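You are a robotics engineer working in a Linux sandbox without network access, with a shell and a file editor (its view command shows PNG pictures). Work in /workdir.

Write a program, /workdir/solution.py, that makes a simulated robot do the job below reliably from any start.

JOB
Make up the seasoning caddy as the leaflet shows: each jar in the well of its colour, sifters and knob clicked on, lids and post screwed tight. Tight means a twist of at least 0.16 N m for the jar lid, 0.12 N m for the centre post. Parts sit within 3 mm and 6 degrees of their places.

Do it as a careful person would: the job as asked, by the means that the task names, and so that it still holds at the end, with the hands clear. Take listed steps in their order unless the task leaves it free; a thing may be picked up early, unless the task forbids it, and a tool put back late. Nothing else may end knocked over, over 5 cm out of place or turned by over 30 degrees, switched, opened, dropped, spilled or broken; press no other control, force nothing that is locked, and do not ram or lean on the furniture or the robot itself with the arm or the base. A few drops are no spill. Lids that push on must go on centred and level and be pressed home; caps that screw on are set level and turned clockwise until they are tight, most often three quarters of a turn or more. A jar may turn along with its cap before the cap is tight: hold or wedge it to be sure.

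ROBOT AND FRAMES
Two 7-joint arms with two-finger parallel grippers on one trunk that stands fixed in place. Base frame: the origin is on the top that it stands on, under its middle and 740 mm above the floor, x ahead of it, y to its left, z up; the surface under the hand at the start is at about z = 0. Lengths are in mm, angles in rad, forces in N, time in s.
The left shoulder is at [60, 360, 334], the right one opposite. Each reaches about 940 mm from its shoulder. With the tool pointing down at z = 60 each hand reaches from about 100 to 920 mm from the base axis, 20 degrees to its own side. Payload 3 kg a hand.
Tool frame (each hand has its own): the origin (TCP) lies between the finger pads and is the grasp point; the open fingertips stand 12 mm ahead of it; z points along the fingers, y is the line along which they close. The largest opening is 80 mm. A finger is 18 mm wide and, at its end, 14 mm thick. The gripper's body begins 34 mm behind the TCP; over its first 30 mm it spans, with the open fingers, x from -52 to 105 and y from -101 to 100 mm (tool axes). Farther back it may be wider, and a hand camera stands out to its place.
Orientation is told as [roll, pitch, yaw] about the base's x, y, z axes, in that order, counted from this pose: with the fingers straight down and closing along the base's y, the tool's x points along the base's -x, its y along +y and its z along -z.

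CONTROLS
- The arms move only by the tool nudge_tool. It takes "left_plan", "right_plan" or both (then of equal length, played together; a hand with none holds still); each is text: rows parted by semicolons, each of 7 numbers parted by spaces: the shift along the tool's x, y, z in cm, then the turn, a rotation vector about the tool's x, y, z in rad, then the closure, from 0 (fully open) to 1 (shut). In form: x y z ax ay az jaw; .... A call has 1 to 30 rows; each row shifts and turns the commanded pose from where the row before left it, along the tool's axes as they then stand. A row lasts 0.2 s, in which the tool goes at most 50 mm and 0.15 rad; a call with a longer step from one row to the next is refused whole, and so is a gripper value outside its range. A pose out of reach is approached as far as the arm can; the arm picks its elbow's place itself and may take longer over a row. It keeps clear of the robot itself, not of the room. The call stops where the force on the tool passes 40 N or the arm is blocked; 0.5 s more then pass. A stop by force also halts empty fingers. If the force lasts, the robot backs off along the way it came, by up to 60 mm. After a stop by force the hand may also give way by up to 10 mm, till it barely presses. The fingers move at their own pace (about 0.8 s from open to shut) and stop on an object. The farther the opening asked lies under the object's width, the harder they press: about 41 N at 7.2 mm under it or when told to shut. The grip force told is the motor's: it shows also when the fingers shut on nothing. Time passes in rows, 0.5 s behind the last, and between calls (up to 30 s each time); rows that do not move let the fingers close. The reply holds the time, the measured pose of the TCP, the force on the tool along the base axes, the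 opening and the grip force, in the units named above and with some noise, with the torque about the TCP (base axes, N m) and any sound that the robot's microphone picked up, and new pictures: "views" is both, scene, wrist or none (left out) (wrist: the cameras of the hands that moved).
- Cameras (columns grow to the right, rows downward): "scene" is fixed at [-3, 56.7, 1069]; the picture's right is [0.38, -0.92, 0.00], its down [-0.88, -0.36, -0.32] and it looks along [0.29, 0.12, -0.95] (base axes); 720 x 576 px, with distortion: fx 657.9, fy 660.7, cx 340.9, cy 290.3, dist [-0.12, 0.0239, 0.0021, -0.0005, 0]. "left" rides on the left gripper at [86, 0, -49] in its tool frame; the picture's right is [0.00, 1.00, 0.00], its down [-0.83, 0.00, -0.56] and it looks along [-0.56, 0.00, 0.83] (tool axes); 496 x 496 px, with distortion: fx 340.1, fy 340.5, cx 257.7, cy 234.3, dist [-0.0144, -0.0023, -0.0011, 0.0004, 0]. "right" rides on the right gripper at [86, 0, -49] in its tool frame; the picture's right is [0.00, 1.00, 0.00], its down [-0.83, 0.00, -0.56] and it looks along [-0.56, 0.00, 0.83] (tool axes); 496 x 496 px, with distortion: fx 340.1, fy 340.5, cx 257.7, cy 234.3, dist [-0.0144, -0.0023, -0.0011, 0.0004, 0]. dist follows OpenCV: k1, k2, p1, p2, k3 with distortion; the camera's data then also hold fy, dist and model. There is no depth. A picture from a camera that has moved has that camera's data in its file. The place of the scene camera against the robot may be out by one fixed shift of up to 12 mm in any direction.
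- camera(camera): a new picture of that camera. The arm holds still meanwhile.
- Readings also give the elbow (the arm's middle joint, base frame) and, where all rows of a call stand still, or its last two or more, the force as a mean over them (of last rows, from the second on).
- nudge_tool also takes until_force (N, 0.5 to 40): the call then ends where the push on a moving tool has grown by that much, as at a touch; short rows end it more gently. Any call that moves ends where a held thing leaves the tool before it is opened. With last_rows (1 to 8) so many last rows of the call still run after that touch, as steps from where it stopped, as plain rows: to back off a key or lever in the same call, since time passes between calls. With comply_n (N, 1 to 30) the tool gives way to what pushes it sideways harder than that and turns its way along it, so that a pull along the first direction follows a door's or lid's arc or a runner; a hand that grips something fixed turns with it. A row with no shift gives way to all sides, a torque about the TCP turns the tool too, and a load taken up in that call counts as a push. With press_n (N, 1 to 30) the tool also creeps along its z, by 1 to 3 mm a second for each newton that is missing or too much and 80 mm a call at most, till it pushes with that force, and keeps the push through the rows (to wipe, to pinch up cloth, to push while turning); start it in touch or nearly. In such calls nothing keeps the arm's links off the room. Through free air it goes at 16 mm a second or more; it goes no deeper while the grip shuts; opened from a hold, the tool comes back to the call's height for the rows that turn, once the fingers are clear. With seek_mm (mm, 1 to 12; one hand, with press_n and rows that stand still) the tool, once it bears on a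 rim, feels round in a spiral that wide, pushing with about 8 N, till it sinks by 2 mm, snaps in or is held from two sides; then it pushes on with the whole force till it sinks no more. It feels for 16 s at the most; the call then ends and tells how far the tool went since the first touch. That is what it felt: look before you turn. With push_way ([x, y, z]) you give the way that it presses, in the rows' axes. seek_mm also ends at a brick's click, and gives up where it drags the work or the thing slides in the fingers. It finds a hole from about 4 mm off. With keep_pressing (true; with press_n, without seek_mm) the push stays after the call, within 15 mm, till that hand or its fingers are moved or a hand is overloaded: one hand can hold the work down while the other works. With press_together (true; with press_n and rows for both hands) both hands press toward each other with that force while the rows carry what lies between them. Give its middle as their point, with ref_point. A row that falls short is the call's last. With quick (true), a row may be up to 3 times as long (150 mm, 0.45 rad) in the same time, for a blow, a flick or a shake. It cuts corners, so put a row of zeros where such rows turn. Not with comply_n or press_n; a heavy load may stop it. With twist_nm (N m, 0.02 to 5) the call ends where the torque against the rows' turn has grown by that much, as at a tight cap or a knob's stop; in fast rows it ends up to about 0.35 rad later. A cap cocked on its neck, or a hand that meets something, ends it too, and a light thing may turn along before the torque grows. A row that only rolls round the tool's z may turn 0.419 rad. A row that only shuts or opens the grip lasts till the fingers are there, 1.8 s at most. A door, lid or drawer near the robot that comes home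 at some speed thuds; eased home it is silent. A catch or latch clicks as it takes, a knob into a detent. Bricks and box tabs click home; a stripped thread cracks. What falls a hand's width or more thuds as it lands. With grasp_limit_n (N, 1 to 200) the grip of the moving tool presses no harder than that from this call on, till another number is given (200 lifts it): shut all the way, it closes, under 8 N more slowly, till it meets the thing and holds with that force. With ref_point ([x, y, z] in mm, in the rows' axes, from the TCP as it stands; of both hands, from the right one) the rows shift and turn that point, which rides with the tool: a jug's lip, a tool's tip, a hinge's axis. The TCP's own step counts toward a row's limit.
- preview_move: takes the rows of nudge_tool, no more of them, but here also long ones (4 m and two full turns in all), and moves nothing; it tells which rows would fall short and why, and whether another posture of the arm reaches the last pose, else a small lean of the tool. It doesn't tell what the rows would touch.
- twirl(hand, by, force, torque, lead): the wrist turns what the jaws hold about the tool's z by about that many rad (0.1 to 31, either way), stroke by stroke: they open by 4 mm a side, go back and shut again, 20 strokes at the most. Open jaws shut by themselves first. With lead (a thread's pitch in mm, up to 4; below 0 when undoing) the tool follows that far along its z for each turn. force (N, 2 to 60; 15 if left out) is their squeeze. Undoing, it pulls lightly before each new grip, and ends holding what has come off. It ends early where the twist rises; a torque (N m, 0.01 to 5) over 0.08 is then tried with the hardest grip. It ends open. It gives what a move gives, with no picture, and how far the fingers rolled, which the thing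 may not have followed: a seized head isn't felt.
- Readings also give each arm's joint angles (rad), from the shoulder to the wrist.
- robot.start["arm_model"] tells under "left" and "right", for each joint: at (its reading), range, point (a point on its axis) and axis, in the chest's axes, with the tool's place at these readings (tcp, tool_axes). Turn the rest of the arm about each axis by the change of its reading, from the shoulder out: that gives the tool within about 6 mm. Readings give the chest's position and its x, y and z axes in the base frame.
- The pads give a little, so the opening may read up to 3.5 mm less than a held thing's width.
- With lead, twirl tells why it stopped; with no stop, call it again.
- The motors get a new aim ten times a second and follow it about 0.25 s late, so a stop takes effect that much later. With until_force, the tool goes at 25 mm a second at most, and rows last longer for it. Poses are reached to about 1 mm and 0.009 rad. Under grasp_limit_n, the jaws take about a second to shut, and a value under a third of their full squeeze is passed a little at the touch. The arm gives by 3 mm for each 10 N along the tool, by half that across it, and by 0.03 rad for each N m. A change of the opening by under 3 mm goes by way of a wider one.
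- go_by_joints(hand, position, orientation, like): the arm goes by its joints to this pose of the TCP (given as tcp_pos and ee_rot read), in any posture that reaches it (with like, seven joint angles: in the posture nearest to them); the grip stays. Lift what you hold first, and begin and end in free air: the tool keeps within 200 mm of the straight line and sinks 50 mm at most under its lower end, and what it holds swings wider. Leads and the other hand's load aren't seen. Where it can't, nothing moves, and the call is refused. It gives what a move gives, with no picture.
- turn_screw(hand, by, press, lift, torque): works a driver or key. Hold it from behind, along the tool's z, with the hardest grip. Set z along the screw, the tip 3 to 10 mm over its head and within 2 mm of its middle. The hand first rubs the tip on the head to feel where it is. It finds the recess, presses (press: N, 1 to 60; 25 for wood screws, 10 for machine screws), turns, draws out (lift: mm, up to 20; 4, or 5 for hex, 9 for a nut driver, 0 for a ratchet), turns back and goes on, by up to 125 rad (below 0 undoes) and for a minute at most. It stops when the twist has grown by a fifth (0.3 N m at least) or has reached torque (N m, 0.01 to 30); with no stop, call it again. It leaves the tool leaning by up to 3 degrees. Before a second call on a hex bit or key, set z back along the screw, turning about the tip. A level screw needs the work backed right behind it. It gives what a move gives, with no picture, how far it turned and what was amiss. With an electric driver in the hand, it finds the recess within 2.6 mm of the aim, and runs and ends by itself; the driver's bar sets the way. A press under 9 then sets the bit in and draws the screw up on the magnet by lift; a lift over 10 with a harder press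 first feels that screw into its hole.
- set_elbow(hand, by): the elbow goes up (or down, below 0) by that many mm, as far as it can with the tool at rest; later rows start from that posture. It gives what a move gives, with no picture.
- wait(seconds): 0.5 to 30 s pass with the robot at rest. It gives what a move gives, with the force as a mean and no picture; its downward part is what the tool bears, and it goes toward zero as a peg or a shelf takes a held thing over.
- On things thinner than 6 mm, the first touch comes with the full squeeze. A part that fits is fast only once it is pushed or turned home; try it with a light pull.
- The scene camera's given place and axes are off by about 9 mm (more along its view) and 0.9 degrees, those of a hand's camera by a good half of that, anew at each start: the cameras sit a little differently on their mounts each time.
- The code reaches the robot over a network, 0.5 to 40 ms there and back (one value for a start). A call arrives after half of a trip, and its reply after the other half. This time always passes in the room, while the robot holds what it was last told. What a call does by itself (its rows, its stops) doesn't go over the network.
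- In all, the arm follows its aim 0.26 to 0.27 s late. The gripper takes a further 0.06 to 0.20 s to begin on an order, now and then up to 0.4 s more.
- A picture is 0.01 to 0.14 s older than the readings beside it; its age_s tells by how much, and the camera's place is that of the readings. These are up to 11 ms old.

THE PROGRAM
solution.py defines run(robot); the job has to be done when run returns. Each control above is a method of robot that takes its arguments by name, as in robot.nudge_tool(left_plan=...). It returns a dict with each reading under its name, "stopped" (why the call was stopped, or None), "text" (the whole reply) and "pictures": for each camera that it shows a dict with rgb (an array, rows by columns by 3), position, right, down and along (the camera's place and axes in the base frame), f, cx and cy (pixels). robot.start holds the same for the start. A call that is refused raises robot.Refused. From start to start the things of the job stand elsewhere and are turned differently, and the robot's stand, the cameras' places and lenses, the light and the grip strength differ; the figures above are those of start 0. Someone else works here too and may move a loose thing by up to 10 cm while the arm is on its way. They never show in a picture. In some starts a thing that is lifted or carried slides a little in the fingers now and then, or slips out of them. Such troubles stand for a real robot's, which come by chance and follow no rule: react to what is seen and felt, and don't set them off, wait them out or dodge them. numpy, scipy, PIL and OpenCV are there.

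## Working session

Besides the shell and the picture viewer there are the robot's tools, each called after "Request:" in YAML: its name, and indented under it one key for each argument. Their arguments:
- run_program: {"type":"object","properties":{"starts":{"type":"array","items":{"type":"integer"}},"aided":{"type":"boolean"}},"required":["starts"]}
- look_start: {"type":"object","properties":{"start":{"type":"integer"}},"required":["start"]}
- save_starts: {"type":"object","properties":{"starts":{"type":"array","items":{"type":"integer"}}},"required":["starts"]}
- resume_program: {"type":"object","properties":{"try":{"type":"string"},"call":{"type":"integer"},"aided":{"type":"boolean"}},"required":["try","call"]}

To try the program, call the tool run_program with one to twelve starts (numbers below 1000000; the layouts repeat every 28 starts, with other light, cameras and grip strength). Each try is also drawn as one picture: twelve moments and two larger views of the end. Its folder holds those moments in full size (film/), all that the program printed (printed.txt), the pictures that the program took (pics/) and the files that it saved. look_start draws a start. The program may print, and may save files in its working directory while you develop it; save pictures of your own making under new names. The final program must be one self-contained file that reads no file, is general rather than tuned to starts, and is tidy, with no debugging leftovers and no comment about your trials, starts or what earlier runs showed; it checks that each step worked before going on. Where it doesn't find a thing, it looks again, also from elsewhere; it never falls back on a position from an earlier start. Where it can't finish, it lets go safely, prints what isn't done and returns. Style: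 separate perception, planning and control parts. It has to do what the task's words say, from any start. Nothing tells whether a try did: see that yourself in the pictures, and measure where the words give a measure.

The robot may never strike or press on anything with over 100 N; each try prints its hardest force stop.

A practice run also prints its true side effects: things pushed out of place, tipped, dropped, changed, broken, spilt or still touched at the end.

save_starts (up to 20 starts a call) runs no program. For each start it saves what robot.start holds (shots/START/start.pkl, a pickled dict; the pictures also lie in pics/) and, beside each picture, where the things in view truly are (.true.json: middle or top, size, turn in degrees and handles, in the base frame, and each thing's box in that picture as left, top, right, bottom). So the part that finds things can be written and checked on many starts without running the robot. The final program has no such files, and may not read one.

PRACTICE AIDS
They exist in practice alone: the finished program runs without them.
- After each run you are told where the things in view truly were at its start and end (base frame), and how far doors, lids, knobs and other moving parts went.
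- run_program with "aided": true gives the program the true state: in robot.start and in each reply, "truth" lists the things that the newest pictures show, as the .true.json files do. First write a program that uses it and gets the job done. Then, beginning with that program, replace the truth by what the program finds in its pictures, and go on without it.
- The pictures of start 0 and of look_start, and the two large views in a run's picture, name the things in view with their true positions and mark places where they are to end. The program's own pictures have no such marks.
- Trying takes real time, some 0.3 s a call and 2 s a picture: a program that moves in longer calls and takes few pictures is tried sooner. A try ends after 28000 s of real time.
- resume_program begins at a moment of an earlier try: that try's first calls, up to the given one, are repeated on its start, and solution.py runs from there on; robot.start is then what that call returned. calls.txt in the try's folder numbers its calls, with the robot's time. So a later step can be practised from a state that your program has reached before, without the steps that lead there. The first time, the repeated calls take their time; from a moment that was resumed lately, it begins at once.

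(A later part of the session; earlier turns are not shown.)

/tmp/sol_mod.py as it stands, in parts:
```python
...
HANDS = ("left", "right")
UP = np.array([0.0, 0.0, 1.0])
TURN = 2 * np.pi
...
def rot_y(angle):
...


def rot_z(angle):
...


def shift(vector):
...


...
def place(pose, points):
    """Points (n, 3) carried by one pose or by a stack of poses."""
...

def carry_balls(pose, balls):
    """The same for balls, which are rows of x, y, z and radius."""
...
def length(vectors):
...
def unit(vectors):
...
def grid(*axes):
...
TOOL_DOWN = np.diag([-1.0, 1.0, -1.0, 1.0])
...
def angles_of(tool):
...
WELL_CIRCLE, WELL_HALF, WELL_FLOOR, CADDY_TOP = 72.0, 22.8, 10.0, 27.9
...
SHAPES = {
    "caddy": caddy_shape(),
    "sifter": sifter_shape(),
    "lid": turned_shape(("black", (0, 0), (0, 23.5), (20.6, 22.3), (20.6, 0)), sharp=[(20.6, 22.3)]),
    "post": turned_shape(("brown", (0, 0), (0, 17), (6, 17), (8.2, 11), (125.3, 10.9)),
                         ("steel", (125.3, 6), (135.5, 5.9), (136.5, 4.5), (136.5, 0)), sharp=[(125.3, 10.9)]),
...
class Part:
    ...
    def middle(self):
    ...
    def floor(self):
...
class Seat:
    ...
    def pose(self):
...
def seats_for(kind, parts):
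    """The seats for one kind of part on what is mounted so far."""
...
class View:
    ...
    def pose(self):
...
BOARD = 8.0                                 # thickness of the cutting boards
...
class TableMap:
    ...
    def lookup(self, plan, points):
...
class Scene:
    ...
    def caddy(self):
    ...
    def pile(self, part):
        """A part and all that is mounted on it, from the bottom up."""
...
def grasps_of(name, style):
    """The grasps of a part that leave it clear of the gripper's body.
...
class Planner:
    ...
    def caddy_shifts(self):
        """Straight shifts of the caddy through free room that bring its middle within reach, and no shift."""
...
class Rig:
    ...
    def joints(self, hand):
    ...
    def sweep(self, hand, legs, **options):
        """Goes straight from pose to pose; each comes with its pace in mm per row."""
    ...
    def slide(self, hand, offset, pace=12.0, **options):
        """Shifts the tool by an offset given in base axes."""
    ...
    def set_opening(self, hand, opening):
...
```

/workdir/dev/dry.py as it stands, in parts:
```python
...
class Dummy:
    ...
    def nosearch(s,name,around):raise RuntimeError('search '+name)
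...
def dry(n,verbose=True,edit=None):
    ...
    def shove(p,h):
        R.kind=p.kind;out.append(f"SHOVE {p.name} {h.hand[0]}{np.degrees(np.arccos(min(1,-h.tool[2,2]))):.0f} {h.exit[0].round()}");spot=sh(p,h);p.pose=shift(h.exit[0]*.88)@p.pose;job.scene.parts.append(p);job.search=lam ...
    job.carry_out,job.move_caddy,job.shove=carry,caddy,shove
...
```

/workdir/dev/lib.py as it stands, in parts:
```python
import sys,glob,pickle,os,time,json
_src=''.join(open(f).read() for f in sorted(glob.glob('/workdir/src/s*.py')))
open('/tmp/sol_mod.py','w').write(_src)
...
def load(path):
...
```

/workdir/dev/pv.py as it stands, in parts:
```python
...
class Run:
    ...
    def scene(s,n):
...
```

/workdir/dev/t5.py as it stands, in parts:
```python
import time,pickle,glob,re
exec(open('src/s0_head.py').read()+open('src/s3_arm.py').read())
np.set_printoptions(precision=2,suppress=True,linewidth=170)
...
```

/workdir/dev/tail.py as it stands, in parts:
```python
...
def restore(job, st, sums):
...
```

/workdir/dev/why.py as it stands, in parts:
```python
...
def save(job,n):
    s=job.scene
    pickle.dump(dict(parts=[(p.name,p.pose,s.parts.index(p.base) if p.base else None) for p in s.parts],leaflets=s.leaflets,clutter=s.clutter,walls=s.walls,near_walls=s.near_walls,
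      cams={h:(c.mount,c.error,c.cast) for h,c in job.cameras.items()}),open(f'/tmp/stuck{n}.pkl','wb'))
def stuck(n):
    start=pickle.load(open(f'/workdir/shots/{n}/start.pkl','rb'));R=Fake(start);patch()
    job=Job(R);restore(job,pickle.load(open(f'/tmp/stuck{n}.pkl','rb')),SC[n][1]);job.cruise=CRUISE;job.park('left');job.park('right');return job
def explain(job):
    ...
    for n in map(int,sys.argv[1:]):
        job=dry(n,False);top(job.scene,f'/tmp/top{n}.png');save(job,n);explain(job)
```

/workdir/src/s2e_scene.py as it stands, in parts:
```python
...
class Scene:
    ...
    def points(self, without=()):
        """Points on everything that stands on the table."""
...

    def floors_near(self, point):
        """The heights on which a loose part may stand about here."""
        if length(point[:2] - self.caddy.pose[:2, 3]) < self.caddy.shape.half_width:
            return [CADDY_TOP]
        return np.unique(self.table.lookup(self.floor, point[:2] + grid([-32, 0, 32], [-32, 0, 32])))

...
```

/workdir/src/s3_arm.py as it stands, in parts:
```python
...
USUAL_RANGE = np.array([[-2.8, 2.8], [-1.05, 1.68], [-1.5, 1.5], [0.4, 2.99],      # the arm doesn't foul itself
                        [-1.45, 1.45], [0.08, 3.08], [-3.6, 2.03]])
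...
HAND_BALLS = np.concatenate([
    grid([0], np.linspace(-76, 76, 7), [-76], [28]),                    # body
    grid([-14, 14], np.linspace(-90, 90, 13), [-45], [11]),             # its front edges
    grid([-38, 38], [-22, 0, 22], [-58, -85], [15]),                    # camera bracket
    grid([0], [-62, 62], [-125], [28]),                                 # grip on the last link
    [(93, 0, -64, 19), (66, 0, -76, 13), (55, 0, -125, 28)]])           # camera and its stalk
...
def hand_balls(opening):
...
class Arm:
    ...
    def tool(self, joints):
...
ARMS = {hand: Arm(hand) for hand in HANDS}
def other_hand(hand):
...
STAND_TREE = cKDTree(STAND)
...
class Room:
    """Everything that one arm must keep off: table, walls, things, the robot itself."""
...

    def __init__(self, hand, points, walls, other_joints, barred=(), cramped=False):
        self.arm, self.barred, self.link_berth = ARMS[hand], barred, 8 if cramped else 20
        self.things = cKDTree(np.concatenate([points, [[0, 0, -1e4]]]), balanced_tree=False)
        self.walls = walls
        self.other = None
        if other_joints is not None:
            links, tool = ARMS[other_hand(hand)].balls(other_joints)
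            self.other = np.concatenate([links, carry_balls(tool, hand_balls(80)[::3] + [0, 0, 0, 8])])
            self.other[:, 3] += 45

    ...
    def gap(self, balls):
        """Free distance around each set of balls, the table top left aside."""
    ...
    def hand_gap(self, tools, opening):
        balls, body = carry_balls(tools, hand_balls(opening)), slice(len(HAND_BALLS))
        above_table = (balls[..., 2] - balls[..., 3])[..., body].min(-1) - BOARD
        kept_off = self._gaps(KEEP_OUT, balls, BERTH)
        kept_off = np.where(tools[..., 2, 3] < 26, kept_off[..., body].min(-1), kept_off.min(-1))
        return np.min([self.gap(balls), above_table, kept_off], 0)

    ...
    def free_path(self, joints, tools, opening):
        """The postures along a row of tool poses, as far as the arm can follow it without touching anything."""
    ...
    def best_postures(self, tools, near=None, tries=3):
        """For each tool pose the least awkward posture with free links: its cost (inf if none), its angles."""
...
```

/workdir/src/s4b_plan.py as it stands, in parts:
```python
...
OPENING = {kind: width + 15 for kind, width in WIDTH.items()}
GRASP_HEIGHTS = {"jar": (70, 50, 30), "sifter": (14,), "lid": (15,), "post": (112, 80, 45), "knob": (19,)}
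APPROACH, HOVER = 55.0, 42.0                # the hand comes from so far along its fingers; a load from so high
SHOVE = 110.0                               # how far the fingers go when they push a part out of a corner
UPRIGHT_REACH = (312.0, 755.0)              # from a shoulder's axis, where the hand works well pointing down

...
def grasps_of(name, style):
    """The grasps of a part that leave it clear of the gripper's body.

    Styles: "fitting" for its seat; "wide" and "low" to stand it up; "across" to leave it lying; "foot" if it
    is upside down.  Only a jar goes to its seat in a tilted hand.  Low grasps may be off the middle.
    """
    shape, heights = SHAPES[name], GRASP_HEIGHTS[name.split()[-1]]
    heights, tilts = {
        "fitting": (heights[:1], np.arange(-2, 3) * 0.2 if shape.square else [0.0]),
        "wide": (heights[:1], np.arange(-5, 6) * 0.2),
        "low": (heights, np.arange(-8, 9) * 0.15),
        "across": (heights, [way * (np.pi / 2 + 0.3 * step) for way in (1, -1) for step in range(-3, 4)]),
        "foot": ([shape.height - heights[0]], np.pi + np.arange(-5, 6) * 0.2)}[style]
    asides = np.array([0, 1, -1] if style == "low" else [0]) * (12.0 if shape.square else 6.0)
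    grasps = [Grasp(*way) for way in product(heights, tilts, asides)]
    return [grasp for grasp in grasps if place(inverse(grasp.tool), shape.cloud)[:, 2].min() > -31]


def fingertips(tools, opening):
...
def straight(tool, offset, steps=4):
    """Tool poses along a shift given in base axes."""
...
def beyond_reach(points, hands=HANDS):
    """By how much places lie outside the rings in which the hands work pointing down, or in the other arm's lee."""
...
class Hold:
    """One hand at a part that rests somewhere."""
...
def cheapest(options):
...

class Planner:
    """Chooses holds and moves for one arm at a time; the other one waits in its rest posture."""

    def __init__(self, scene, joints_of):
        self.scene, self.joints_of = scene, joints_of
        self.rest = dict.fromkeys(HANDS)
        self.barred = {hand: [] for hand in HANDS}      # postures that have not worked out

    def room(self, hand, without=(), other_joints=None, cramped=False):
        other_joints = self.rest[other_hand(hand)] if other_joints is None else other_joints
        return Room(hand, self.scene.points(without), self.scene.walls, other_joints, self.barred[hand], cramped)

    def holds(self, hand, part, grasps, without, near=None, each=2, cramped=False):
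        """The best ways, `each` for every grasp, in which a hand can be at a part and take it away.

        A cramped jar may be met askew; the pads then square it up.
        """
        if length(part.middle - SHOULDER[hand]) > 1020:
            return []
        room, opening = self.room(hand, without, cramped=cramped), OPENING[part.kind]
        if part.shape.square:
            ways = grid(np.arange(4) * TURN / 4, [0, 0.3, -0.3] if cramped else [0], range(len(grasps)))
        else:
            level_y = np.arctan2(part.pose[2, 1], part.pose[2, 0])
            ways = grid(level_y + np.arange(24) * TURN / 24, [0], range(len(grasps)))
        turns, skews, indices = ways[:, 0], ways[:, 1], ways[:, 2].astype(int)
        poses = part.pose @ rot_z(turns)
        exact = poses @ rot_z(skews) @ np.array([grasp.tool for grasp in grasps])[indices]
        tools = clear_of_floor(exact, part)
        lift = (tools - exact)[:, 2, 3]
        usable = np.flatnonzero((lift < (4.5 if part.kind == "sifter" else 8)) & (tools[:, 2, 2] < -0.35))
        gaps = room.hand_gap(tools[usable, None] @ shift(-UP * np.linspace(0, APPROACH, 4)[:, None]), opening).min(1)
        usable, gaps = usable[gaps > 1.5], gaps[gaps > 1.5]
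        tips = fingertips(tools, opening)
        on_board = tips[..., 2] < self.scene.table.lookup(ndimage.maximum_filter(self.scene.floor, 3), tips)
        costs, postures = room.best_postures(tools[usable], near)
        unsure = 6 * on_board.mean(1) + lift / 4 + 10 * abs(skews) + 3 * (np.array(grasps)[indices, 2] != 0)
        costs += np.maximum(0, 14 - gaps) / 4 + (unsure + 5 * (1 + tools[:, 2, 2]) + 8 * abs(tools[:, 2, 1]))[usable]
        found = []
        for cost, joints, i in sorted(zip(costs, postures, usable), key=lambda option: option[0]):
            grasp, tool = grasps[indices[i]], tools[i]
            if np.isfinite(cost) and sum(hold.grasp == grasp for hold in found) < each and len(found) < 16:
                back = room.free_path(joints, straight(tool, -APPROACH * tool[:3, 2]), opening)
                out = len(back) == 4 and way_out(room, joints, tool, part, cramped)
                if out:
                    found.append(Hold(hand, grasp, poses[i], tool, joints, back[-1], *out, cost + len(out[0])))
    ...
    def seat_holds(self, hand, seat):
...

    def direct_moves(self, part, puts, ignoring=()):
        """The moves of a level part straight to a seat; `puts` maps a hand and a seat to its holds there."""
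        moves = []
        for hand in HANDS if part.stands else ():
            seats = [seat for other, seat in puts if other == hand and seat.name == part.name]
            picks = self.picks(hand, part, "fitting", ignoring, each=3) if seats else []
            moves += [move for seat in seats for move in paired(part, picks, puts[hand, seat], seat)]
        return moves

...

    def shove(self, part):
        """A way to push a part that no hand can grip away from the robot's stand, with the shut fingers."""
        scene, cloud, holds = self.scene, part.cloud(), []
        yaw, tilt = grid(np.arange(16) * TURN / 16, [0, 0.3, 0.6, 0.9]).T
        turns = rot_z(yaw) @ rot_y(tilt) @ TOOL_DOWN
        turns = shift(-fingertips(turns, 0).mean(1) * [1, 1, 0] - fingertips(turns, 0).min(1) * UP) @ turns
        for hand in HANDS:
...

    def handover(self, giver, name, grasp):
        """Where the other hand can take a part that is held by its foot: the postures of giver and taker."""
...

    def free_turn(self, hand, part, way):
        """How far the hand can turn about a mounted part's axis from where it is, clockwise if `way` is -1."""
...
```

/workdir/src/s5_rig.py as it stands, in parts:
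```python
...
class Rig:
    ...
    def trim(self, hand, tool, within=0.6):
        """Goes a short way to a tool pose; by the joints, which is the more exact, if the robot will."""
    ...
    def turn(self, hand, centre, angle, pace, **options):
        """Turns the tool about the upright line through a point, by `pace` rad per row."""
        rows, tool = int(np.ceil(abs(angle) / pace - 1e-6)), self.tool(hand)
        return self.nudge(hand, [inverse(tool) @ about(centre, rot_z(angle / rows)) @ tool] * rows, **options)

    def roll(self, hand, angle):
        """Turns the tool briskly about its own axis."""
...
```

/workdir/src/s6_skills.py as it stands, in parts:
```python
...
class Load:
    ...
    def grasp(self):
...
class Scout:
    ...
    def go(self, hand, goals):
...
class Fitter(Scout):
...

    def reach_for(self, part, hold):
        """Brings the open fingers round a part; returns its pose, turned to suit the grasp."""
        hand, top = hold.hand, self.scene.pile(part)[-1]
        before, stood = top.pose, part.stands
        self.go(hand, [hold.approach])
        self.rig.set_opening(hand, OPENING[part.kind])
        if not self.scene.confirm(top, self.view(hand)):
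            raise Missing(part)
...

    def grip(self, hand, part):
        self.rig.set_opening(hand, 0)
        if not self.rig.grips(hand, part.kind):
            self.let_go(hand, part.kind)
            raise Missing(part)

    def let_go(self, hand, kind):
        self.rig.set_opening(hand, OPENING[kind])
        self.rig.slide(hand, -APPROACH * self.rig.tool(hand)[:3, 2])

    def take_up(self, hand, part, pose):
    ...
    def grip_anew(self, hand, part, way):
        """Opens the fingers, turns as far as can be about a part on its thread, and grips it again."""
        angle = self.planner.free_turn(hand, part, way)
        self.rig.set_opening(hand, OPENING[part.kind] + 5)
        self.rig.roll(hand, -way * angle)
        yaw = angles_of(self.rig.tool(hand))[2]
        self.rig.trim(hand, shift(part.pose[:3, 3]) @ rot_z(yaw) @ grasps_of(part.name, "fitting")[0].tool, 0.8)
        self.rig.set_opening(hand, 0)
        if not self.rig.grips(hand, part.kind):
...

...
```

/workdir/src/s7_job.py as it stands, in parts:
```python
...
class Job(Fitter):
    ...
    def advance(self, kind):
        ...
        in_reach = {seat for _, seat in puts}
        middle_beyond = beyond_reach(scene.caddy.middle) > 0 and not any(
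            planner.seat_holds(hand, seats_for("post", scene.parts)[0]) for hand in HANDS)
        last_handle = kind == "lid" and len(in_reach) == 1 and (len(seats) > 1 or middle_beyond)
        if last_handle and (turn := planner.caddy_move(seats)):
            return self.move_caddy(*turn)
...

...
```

```bash
cd /workdir; cat > dev/e1.py <<'EOF'
from dev.ed import sub
import re
A='s3_arm.py';P='s4b_plan.py';S='s6_skills.py'
sub(A,'''other_joints, barred=(), cramped=False):
        self.arm, self.barred, self.link_berth = ARMS[hand], barred, 8 if cramped else 20
''','''other_joints, barred=(), link_berth=20.0, floor=BOARD):
        self.arm, self.barred, self.link_berth, self.floor = ARMS[hand], barred, link_berth, floor
''')
sub(A,'''[..., body].min(-1) - BOARD''','''[..., body].min(-1) - self.floor''')
sub(P,'''    def room(self, hand, without=(), other_joints=None, cramped=False):
        other_joints = self.rest[other_hand(hand)] if other_joints is None else other_joints
        return Room(hand, self.scene.points(without), self.scene.walls, other_joints, self.barred[hand], cramped)
''','''    def room(self, hand, without=(), other_joints=None, cramped=None):
        """The room for one arm; it has smaller margins round a cramped part."""
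        other_joints = self.rest[other_hand(hand)] if other_joints is None else other_joints
        margins = (8, self.scene.floors_near(cramped.middle, 110).max()) if cramped else ()
        return Room(hand, self.scene.points(without), self.scene.walls, other_joints, self.barred[hand], *margins)
''')
sub(P,'''self.room(hand, without, cramped=cramped), OPENING''','''self.room(hand, without, cramped=cramped and part), OPENING''')
sub('s2e_scene.py','''    def floors_near(self, point):''','''    def floors_near(self, point, reach=32):''')
sub('s2e_scene.py','''            return [CADDY_TOP]
''','''            return np.array([CADDY_TOP])
''')
sub('s2e_scene.py','''grid([-32, 0, 32], [-32, 0, 32])''','''reach * grid([-1, 0, 1], [-1, 0, 1])''')
s=open('/workdir/src/'+P).read()
a,b=s.index('    def shove(self'),s.index('    def handover(self')
s=s[:a]+'''    def ways_off(self, room, part):
        """The free ways over the table that take a part from the robot's stand: how much farther, the motions."""
        for angle in np.arange(16) * TURN / 16:
            motions = shift(np.arange(0, 166, 15)[:, None] * [np.cos(angle), np.sin(angle), 0])
            floors = self.scene.table.lookup(self.scene.floor, place(motions, part.cloud())).max(1)
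            gaps, middles = room.gap(carry_balls(motions, part.balls())), place(motions, part.middle[None])[:, 0]
            free = (floors <= floors[0]) & (gaps > min(gaps[0] - 3, 15)) & (middles[:, 0] > min(middles[0, 0] - 1, 40))
            count = np.argmin(np.r_[free, False])
            gain = np.diff(STAND_TREE.query(middles[[0, count - 1]])[0])[0]
            if gain > 25:
                yield gain, motions[:count]

    def shove(self, part):
        """A hold from which the shut fingers can push or hook a part that no hand can grip out of its corner."""
        holds = []
        for hand in HANDS:
            room, beside = (self.room(hand, without, cramped=part) for without in ([part], ()))
            for gain, motions in self.ways_off(room, part):
                tools = pushing_poses(part, unit(motions[-1, :3, 3]), self.scene.floors_near(part.middle, 60).max())
                tools = tools[beside.hand_gap(tools, 0) > 2.5]
                costs, postures = beside.best_postures(tools, self.joints_of(hand))
                costs += 5 * tools[:, 2, 2] + (tools[:, 2, 3] - gain) / 20
                for i in np.argsort(costs)[:min(np.isfinite(costs).sum(), 4)]:
                    back = straight(np.eye(4), -APPROACH * tools[i, :3, 2])
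                    before = beside.free_path(postures[i], back @ tools[i], 0)
                    after = room.free_path(postures[i], np.concatenate([motions, back @ motions[-1]]) @ tools[i], 0)
                    if len(before) == 4 and len(after) == len(motions) + 4:
                        holds.append(Hold(hand, None, part.pose, tools[i], postures[i], before[-1],
                                          [motions[-1, :3, 3]], after[-1], costs[i]))
        return cheapest(holds)

'''+s[b:]
s=s.replace('''SHOVE = 110.0                               # how far the fingers go when they push a part out of a corner
''','')
s=s.replace('''class Planner:''','''def pushing_poses(part, way, floor):
    """Tool poses from which the shut fingers, and they alone, meet a part when they go this way."""
    cloud, tree = part.cloud(), cKDTree(part.cloud())
    yaw, tilt = grid(np.arange(16) * TURN / 16, [0, 0.3, 0.6, 0.75, 0.9]).T
    turns = rot_z(yaw) @ rot_y(tilt) @ TOOL_DOWN
    tips = fingertips(turns, 0)
    turns = shift(-np.c_[tips.mean(1)[:, :2], tips[..., 2].min(1)]) @ turns
    heights = [floor + 3] + [cloud[:, 2].max() - 14] * int(part.lies)
    back, aside, height = grid([8, 15, 22], [-25, 0, 25] if part.lies else [0], heights).T[..., None]
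    behind = part.middle * [1, 1, 0] + way * ((cloud - part.middle) @ way).min()
    tools = (shift(behind - back * way + aside * np.cross(UP, way) + height * UP)[:, None] @ turns).reshape(-1, 4, 4)
    balls = carry_balls(shift(14 * way) @ tools, hand_balls(0))
    gaps = tree.query(balls[..., :3], distance_upper_bound=40)[0] - balls[..., 3]
    return tools[(gaps[:, :len(HAND_BALLS)].min(1) > 0) & (gaps[:, len(HAND_BALLS):].min(1) < -3)]


class Planner:''')
open('/workdir/src/'+P,'w').write(s)
sub(S,'''    def reach_for(self, part, hold):
''','''    def reach_for(self, part, hold, shut=False):
''')
sub(S,'''        """Brings the open fingers round a part; returns its pose, turned to suit the grasp."""''','''        """Brings the open fingers round a part, or the shut ones to it; returns its pose, turned to suit the grasp."""''')
sub(S,'''        self.go(hand, [hold.approach])
        self.rig.set_opening(hand, OPENING[part.kind])
''','''        self.rig.set_opening(hand, 0 if shut else OPENING[part.kind])
        self.go(hand, [hold.approach])
''')
sub(S,'''        rig.set_opening(hand, 0)
        self.go(hand, [hold.approach])
        if not rig.sweep(hand, [(hold.tool, 4)], until_force=5):
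            rig.slide(hand, hold.exit[0], 5, until_force=10)
        spot = part.middle + (rig.tool(hand) - hold.tool)[:3, 3]
        rig.slide(hand, -APPROACH * hold.tool[:3, 2])
        self.scene.parts.remove(part)
        return spot
''','''        self.reach_for(part, hold, shut=True)
        rig.slide(hand, hold.exit[0], 5, until_force=12)
        spot = part.middle + 0.8 * (rig.tool(hand) - hold.tool)[:3, 3]
        self.scene.parts.remove(part)
        self.let_go(hand, part.kind)
        return spot
''')
EOF
python -m dev.e1; cat > dev/x5.py <<'EOF'
from dev.why import *
L.PATIENCE=0
for n in map(int,sys.argv[1:]):
    def edit(job):restore(job,pickle.load(open(f'/tmp/stuck{n}.pkl','rb')),SC[n][1])
    job=dry(n,False,edit);top(job.scene,f'/tmp/top{n}.png');save(job,100+n);explain(job)
EOF
export OMP_NUM_THREADS=1 OPENBLAS_NUM_THREADS=1; python -m dev.x5 11 6 > /tmp/wA.txt 2>&1 & python -m dev.x5 24 4 > /tmp/wB.txt 2>&1; wait; cat /tmp/wA.txt /tmp/wB.txt | sed 's/np.float64//g' | cut -c1-360
```

```text
Traceback (most recent call last):
  File "/tmp/sol_mod.py", line 2559, in fit_all
    self.advance(kind)
    ~~~~~~~~~~~~^^^^^^
  File "/tmp/sol_mod.py", line 2528, in advance
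    return self.search(part.name, self.shove(part, hold))
           ~~~~~~~~~~~^^^^^^^^^^^^^^^^^^^^^^^^^^^^^^^^^^^
  File "/workdir/dev/dry.py", line 45, in nosearch
    def nosearch(s,name,around):raise RuntimeError('search '+name)
                                ^^^^^^^^^^^^^^^^^^^^^^^^^^^^^^^^^^
RuntimeError: search yellow jar
== 11 SHOVE yellow jar l43 [165.   0.   0.] | sim 36 calls 17 cpu 14
Not fitted: 1 x yellow jar, 1 x post, 1 x knob, 5 x lid, 5 x sifter
yellow jar wide [345. 423.  22.] lean 90.0 axis [-0.31  0.95 -0.  ] radii [292, 834]
   left n 44 down 8 gap 0 maxgap(ik) -24.3 ik 8 0 free 0 0 holds []
   right n 44 down 8 gap 0 maxgap(ik) None ik 0 0 free 0 0 holds []
yellow jar low [345. 423.  22.] lean 90.0 axis [-0.31  0.95 -0.  ] radii [292, 834]
   left n 516 down 90 gap 14 maxgap(ik) 44.1 ik 76 8 free 2 2 holds [(-1.2), (1.2)]
   right n 516 down 90 gap 14 maxgap(ik) None ik 0 0 free 0 0 holds []
yellow jar across [345. 423.  22.] lean 90.0 axis [-0.31  0.95 -0.  ] radii [292, 834]
   left n 192 down 48 gap 30 maxgap(ik) 42.9 ik 34 19 free 15 13 holds [1.9, -1.3, -1.6, -1.6, 1.6, 1.6, -1.6, 1.9, -1.9]
   right n 192 down 48 gap 30 maxgap(ik) 22.1 ik 5 5 free 5 5 holds [-1.9, 1.9, -1.6, 1.6, -1.9]
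SEAT yellow jar fitting [ 301. -160.   57.] lean 0.0 axis [0. 0. 1.] radii [573, 313]
   left n 20 down 20 gap 18 maxgap(ik) 25.6 ik 20 18 free 20 18 holds [(0.0), (0.0), (0.2), (0.2), (-0.2), (-0.2), (0.4), (-0.4), (0.4), (-0.4)]
   right n 20 down 20 gap 18 maxgap(ik) 25.6 ik 16 14 free 16 14 holds [(0.0), (0.0), (-0.2), (0.2), (0.4), (-0.4)]
== 6 lid*:r52>52(table)[12] | sim 227 calls 106 cpu 24
The caddy is made up.
Traceback (most recent call last):
  File "/tmp/sol_mod.py", line 2559, in fit_all
    self.advance(kind)
    ~~~~~~~~~~~~^^^^^^
  File "/tmp/sol_mod.py", line 2528, in advance
    return self.search(part.name, self.shove(part, hold))
           ~~~~~~~~~~~^^^^^^^^^^^^^^^^^^^^^^^^^^^^^^^^^^^
  File "/workdir/dev/dry.py", line 45, in nosearch
    def nosearch(s,name,around):raise RuntimeError('search '+name)
                                ^^^^^^^^^^^^^^^^^^^^^^^^^^^^^^^^^^
RuntimeError: search red jar
== 24 SHOVE red jar l43 [-63. 152.   0.] | sim 28 calls 13 cpu 7
Not fitted: 1 x red jar, 1 x post, 1 x knob, 5 x lid, 5 x sifter
red jar wide [ 70. 632.  22.] lean 90.0 axis [-0.94  0.33  0.  ] radii [272, 992]
   left n 44 down 8 gap 2 maxgap(ik) 27.2 ik 8 2 free 8 2 holds [(-1.0), (-0.8)]
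   right n 44 down 8 gap 2 maxgap(ik) None ik 0 0 free 0 0 holds []
red jar low [ 70. 632.  22.] lean 90.0 axis [-0.94  0.33  0.  ] radii [272, 992]
   left n 516 down 90 gap 54 maxgap(ik) 45.0 ik 82 46 free 82 46 holds [(1.2), (-1.2), (-1.0), (-0.9), (1.0), (-0.8), (1.2), (-1.2), (-1.2), (-0.6), (1.2), (-1.2), (1.2), (-1.0), (1.0), (1.0)]
   right n 516 down 90 gap 54 maxgap(ik) None ik 0 0 free 0 0 holds []
red jar across [ 70. 632.  22.] lean 90.0 axis [-0.94  0.33  0.  ] radii [272, 992]
   left n 192 down 48 gap 40 maxgap(ik) 41.8 ik 28 20 free 28 20 holds [1.3, -1.3, -1.3, 1.3, -1.0, -0.7, 1.0, -1.6, 1.6, 1.6, -1.6, 1.6, -1.6, -1.3, 1.3, -1.3]
   right n 192 down 48 gap 40 maxgap(ik) None ik 0 0 free 0 0 holds []
SEAT red jar fitting [238. 210.  57.] lean 0.0 axis [0. 0. 1.] radii [232, 597]
   left n 20 down 20 gap 18 maxgap(ik) 3.4 ik 4 2 free 4 2 holds []
   right n 20 down 20 gap 18 maxgap(ik) 25.6 ik 20 18 free 14 12 holds [(0.0), (0.0), (-0.2), (0.2), (-0.2), (0.2), (-0.4), (0.4)]
Setback: no post can be brought to its place
the post step was given up
== 4 lid*:l52>52(table)[14] | sim 111 calls 51 cpu 40
Not fitted: 1 x post, 1 x knob
post wide [299. 824.  76.] lean 0.0 axis [-0. -0.  1.] radii [522, 1208]
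   left n 264 down 264 gap 264 maxgap(ik) 45.0 ik 228 228 free 222 222 holds [(0.0), (0.0), (-0.2), (-0.2), (0.2), (0.2), (0.4), (0.4), (-0.4), (-0.4), (-0.6), (0.6), (0.6), (-0.6), (0.8), (-0.8)]
   right n 264 down 264 gap 264 maxgap(ik) None ik 0 0 free 0 0 holds []
post low [299. 824.  76.] lean 0.0 axis [-0. -0.  1.] radii [522, 1208]
   left n 1368 down 1368 gap 1320 maxgap(ik) 45.0 ik 1117 1083 free 994 976 holds [(0.0), (0.0), (0.2), (-0.2), (-0.2), (0.2), (0.3), (0.3), (-0.3), (-0.3), (0.4), (-0.4), (0.4), (-0.4), (-0.6), (0.6)]
   right n 1368 down 1368 gap 1320 maxgap(ik) None ik 0 0 free 0 0 holds []
SEAT post fitting [308. 476.  96.] lean 0.0 axis [0. 0. 1.] radii [274, 872]
   left n 24 down 24 gap 24 maxgap(ik) None ik 0 0 free 0 0 holds []
   right n 24 down 24 gap 24 maxgap(ik) None ik 0 0 free 0 0 holds []
```

```bash
cd /workdir; cat > dev/x6.py <<'EOF'
from dev.why import *
job=stuck(104);s=job.scene;pl=job.planner
print(s.caddy.pose[:3,3],SC[4][0]['parts'][0][1][:3,3])
c=s.caddy.pose[:2,3]
print('leaflet gap',length(s.leaflets[:,:2]-c).min()-112.7,'board gap',[ (length(b-c).min()-112.7).round() for b in (s.table.cells[(s.floor.ravel()>0)&(s.table.cells[:,1]>c[1]),:2],s.table.cells[(s.floor.ravel()>0)&(s.table.cells[:,1]<c[1]),:2])])
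print(pl.caddy_shifts())
for j4,j5,j3,j2 in ((2.99,1.45,1.5,-1.05),(3.02,1.45,1.5,-1.05),(3.02,1.55,1.56,-1.05),(3.02,1.55,1.56,-1.4)):
    USUAL_RANGE[3,1]=j4;USUAL_RANGE[4]=[-j5,j5];USUAL_RANGE[2]=[-j3,j3];USUAL_RANGE[1,0]=j2
    for name,z in (('post',28),('knob',153)):
        out=[]
        for r in range(260,320,5):
            p=Part(name,shift([60+r*.906,360+r*.423,z]));hs=pl.holds('left',p,grasps_of(name,'fitting'),s.pile(s.caddy))
            if hs:out.append((r,hs[0].joints.round(2).tolist(),round(hs[0].cost,1)))
        print(j4,j5,j3,j2,name,out[:1])
EOF
export OMP_NUM_THREADS=1 OPENBLAS_NUM_THREADS=1; python -m dev.x6 | sed 's/np.float64//g'; grep -h "caddy base" -A6 shots/4/pics/*scene*.true.json | head -20; python - <<'EOF'
import json,glob
for t in json.load(open(glob.glob('/workdir/shots/4/pics/*scene*.true.json')[0])):
    print(t if isinstance(t,str) else {k:t[k] for k in t if k in('name','centre','size','turn','top')})
EOF
```

```text
{"time_s": 0.0, "things": [{"name": "caddy base", "centre": [260.0, 460.0, 20.0], "size": [225.0, 226.0, 40.0], "yaw": -90.0, "tilt": 0, "foot_top_z": [0.0, 40.0], "box": [298, 229, 369, 313]}, {"name": "paprika jar", "centre": [269.0, 886.0, 56.0], "size": [44.0, 44.0, 96.0], "yaw": 70.0, "tilt": 0, "foot_top_z": [8.0, 104.0]}, {"name": "turmeric jar", "centre": [238.0, 632.0, 56.0], "size": [44.0, 44.0, 96.0], "yaw": 114.0, "tilt": 0, "foot_top_z": [8.0, 104.0]}, {"name": "oregano jar", "centre": [475.0, 798.0, 48.0], "size": [44.0, 44.0, 96.0], "yaw": 112.0, "tilt": 0, "foot_top_z": [0.0, 96.0]}, {"name": "garlic jar", "centre": [265.0, 734.0, 56.0], "size": [44.0, 44.0, 96.0], "yaw": -125.0, "tilt": 0, "foot_top_z": [8.0, 104.0]}, {"name": "pepper jar", "centre": [111.0, 642.0, 48.0], "size": [44.0, 44.0, 96.0], "yaw":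 177.0, "tilt": 0, "foot_top_z": [0.0, 96.0], "box": [203, 233, 225, 263]}, {"name": "sifter", "centre": [81.0, 496.0, 5.0], "size": [39.0, 39.0, 9.0], "yaw": -140.0, "tilt": 0, "foot_top_z": [0.0, 9.0]}, {"name": "jar lid", "centre": [-27.0, 223.0, 11.0], "size": [47.0, 47.0, 21.0], "yaw": -16.0, "tilt": 0, "foot_top_z": [0.0, 21.0], "box": [288, 418, 313, 446]}, {"name": "sifter", "centre": [270.0, 3.0, 11.0], "size": [39.0, 39.0, 9.0], "yaw": 154.0, "tilt": 21, "foot_top_z": [-2.0, 25.0], "box": [472, 391, 491, 411]}, {"name": "jar lid", "centre": [329.0, 229.0, 19.0], "size": [47.0, 47.0, 21.0], "yaw": 179.0, "tilt": 0, "foot_top_z": [8.0, 29.0], "box": [404, 299, 427, 322]}, {"name": "sifter", "centre": [101.0, 208.0, 5.0], "size": [39.0, 39.0, 9.0], "yaw": -177.0, "tilt": 0, "foot_top_z": [0.0, 9.0], "box": [341, 383, 361, 402]}, {"name": "jar lid", "centre": [18.0, 100.0, 11.0], "size": [47.0, 47.0, 21.0], "yaw": -158.0, "tilt": 0, "foot_top_z": [0.0, 21.0], "box": [350, 447, 375, 474]}, {"name": "sifter", "centre": [458.0, 139.0, 5.0], "size": [39.0, 39.0, 9.0], "yaw": -163.0, "tilt": 0, "foot_top_z": [0.0, 9.0], "box": [472, 293, 489, 310]}, {"name": "jar lid", "centre": [146.0, -54.0, 11.0], "size": [47.0, 47.0, 21.0], "yaw": -2.0, "tilt": 0, "foot_top_z": [0.0, 21.0], "box": [453, 454, 481, 482]}, {"name": "sifter", "centre": [304.0, 96.0, 13.0], "size": [39.0, 39.0, 9.0], "yaw": -99.0, "tilt": 0, "foot_top_z": [8.0, 17.0], "box": [447, 349, 466, 368]}, {"name": "jar lid", "centre": [513.0, 215.0, 11.0], "size": [47.0, 47.0, 21.0], "yaw": 0.0, "tilt": 0, "foot_top_z": [0.0, 21.0], "box": [458, 255, 480, 277]}]}
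time_s
thingsTraceback (most recent call last):
  File "<frozen runpy>", line 203, in _run_module_as_main
  File "<frozen runpy>", line 88, in _run_code
  File "/workdir/dev/x6.py", line 2, in <module>
    job=stuck(104);s=job.scene;pl=job.planner
  File "/workdir/dev/why.py", line 44, in stuck
    start=pickle.load(open(f'/workdir/shots/{n}/start.pkl','rb'));R=Fake(start);patch()
                      ~~~~^^^^^^^^^^^^^^^^^^^^^^^^^^^^^^^^^^^^^^
FileNotFoundError: [Errno 2] No such file or directory: '/workdir/shots/104/start.pkl'
```

```bash
cd /workdir; sed -i "s#shots/{n}/start.pkl','rb'));R=Fake(start);patch()\$#shots/{n%100}/start.pkl','rb'));R=Fake(start);patch()#; s#'rb')),SC\[n\]\[1\]);job.cruise#'rb')),SC[n%100][1]);job.cruise#" dev/why.py; export OMP_NUM_THREADS=1 OPENBLAS_NUM_THREADS=1; python -m dev.x6 | sed 's/np.float64//g'; python - <<'EOF'
import pickle,numpy as np
SC=pickle.load(open('/workdir/dev/scenes.pkl','rb'))
for n in range(28):
    c=[p for p in SC[n][0]['parts'] if p[0]=='caddy'][0][1][:2,3]
    print(n,c.round(),[round(np.linalg.norm(c-s)) for s in ([60,360],[60,-360])],end=' | ')
EOF
```

```text
[307.78 476.29   0.  ] [259.79 460.28  -0.46]
leaflet gap 11.683437826462011 board gap [(11.0), (44.0)]
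[array([0., 0., 0.]), array([0., 0., 0.]), array([-8., -8.,  0.]), array([  0., -24.,   0.])]
2.99 1.45 1.5 -1.05 post [(280, [-1.43, -1.04, 1.37, 2.99, 1.28, 1.08, 1.62], (3.0))]
2.99 1.45 1.5 -1.05 knob [(280, [-1.35, -1.04, 1.19, 2.99, 1.12, 1.11, -3.02], (2.5))]
3.02 1.45 1.5 -1.05 post [(270, [-1.38, -1.05, 1.35, 3.02, 1.28, 1.08, -3.08], (3.6))]
3.02 1.45 1.5 -1.05 knob [(275, [-1.24, -0.92, 1.08, 3.02, 1.01, 0.98, 1.51], (2.7))]
3.02 1.55 1.56 -1.05 post [(270, [-1.38, -1.05, 1.35, 3.02, 1.28, 1.08, -3.08], (3.6))]
3.02 1.55 1.56 -1.05 knob [(275, [-1.24, -0.92, 1.08, 3.02, 1.01, 0.98, 1.51], (2.7))]
3.02 1.55 1.56 -1.4 post [(270, [-1.38, -1.05, 1.35, 3.02, 1.28, 1.08, -3.08], (3.6))]
3.02 1.55 1.56 -1.4 knob [(265, [-1.37, -1.28, 1.26, 3.02, 1.23, 1.31, -3.08], (3.4))]
0 [292. 302.] [239, 702] | 1 [310. 510.] [292, 906] | 2 [310. 210.] [291, 622] | 3 [310. 410.] [255, 809] | 4 [260. 460.] [224, 844] | 5 [292. 308.] [238, 707] | 6 [310. -89.] [514, 369] | 7 [295. 503.] [275, 895] | 8 [304. 105.] [353, 525] | 9 [310. 210.] [291, 622] | 10 [275. 411.] [221, 801] | 11 [319. -90.] [520, 374] | 12 [329. 227.] [300, 646] | 13 [310. -40.] [472, 406] | 14 [315. 308.] [261, 715] | 15 [320. 408.] [265, 811] | 16 [318. 313.] [262, 720] | 17 [313. 208.] [296, 621] | 18 [335. 419.] [281, 826] | 19 [309.  10.] [430, 446] | 20 [328. -82.] [517, 386] | 21 [310. 510.] [291, 905] | 22 [284. 411.] [230, 803] | 23 [310. 210.] [291, 622] | 24 [310. 210.] [291, 623] | 25 [275. 206.] [264, 605] | 26 [310. 110.] [353, 532] | 27 [338. 204.] [319, 628] | 
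```

```bash
cd /workdir; cat > dev/e1.py <<'EOF'
from dev.ed import sub
A='s3_arm.py';P='s4b_plan.py';S='s6_skills.py'
sub(P,'''    is upside down.  Only a jar goes to its seat in a tilted hand.  Low grasps may be off the middle.
    """
    shape, heights = SHAPES[name], GRASP_HEIGHTS[name.split()[-1]]
    heights, tilts = {
        "fitting": (heights[:1], np.arange(-2, 3) * 0.2 if shape.square else [0.0]),
''','''    is upside down.  Low grasps may be off the middle.
    """
    kind = name.split()[-1]
    shape, heights = SHAPES[name], GRASP_HEIGHTS[kind]
    heights, tilts = {
        "fitting": (heights[:1], np.array([0] if kind in ("sifter", "lid") else [0, 1, -1, 2, -2]) * 0.2),
''')
sub(P,'''        unsure = 6 * on_board.mean(1) + lift / 4 + 10 * abs(skews) + 3 * (np.array(grasps)[indices, 2] != 0)
''','''        _, tilts, asides = np.array(grasps)[indices].T
        unsure = 6 * on_board.mean(1) + lift / 4 + 10 * abs(skews) + 3 * (asides != 0)
        unsure += 20 * abs(tilts) * (part.floor > CADDY_TOP - 5)
''')
sub(S,'''        angle = self.planner.free_turn(hand, part, way)
        self.rig.set_opening(hand, OPENING[part.kind] + 5)
        self.rig.roll(hand, -way * angle)
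        yaw = angles_of(self.rig.tool(hand))[2]
        self.rig.trim(hand, shift(part.pose[:3, 3]) @ rot_z(yaw) @ grasps_of(part.name, "fitting")[0].tool, 0.8)
''','''        angle, (_, tilt, yaw) = way * self.planner.free_turn(hand, part, way), angles_of(self.rig.tool(hand))
        grasp = min(grasps_of(part.name, "fitting"), key=lambda grasp: abs(grasp.tilt - tilt))
        self.rig.set_opening(hand, OPENING[part.kind] + 5)
        if grasp.tilt:
            self.rig.turn(hand, part.middle, angle, 0.12)
        else:
            self.rig.roll(hand, -angle)
        self.rig.trim(hand, shift(part.pose[:3, 3]) @ rot_z(yaw + angle) @ grasp.tool, 0.8)
''')
sub('s5_rig.py','''rows, tool = int(np.ceil(abs(angle) / pace - 1e-6)), self.tool(hand)''','''rows, tool = int(abs(angle) / pace - 1e-6) + 1, self.tool(hand)''')
sub('s7_job.py','''        middle_beyond = beyond_reach(scene.caddy.middle) > 0 and not any(
            planner.seat_holds(hand, seats_for("post", scene.parts)[0]) for hand in HANDS)
        last_handle = kind == "lid" and len(in_reach) == 1 and (len(seats) > 1 or middle_beyond)
''','''        last_handle = kind == "lid" and len(in_reach) == 1 and (len(seats) > 1 or not planner.middle_in_reach())
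''')
sub(P,'''    def direct_moves(self''','''    def middle_in_reach(self):
        """Whether a hand that points straight down can fit the post."""
        seat, = seats_for("post", self.scene.parts)
        return any(hold.grasp.tilt == 0 for hand in HANDS for hold in self.seat_holds(hand, seat))

    def direct_moves(self''')
EOF
python -m dev.e1; python - <<'EOF'
s=open('/workdir/dev/dry.py').read()
s=s.replace("job.search=lambda *a:None;return spot","return 'shoved'").replace("def nosearch(s,name,around):raise RuntimeError('search '+name)","def nosearch(s,name,around):\n        if not isinstance(around,str):raise RuntimeError('search '+name)")
open('/workdir/dev/dry.py','w').write(s)
EOF
export OMP_NUM_THREADS=1 OPENBLAS_NUM_THREADS=1; python -m dev.x5 11 > /tmp/wA.txt 2>&1 & python -m dev.x5 4 24 > /tmp/wB.txt 2>&1; wait; cat /tmp/wA.txt /tmp/wB.txt | sed 's/np.float64//g' | cut -c1-360
```

```text
== 11 SHOVE yellow jar l43 [165.   0.   0.] yellow:l17>17(table)[4] yellow:r44>46(table)[8] sifter:r23>23(table)[4] sifter:r9>11(table)[3] lid:r2>11(table)[4] lid:r46>46(table)[9] lid:l23>23(table)[7] post:l57>57(table)[11] | sim 842 calls 400 cpu 120
The caddy is made up.
== 4 lid*:l52>52(table)[14] | sim 276 calls 138 cpu 60
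The caddy is made up.
== 24 SHOVE red jar l43 [-63. 152.   0.] red:l44>46(table)[7] sifter:l7>11(table)[3] lid:l23>23(table)[4] lid:l23>23(table)[5] | sim 752 calls 360 cpu 105
The caddy is made up.
```

```bash
cd /workdir; ls; wc -l src/*.py; cat mk.sh; cat dev/cfg.py; ls runs | tail -30
```

```text
__pycache__
dev
dryall.sh
lg.sh
mk.sh
pics
runs
shots
solution.py
src
start0
   138 src/s0_head.py
   205 src/s1_shapes.py
   201 src/s2a_view.py
   117 src/s2b_colour.py
   112 src/s2c_table.py
   143 src/s2d_parts.py
   208 src/s2e_scene.py
   341 src/s3_arm.py
    28 src/s4a_look.py
   387 src/s4b_plan.py
   129 src/s5_rig.py
   480 src/s6_skills.py
   112 src/s7_job.py
  2601 total
#!/bin/sh
cd /workdir; cat src/s*.py > solution.py; [ "$1" = dev ] && cat dev/tail.py >> solution.py; python -m py_compile solution.py && wc -l solution.py

012_start3
012_start8
013_start1
013_start12
013_start14
013_start15
013_start16
013_start17
013_start19
013_start2
013_start20
013_start4
013_start5
013_start9
014_start23
014_start24
014_start25
014_start26
015_start12
015_start9
016_start12
016_start9
017_start9
018_start9
019_start9
020_start9
021_start9
022_start1
022_start9
023_start9
```

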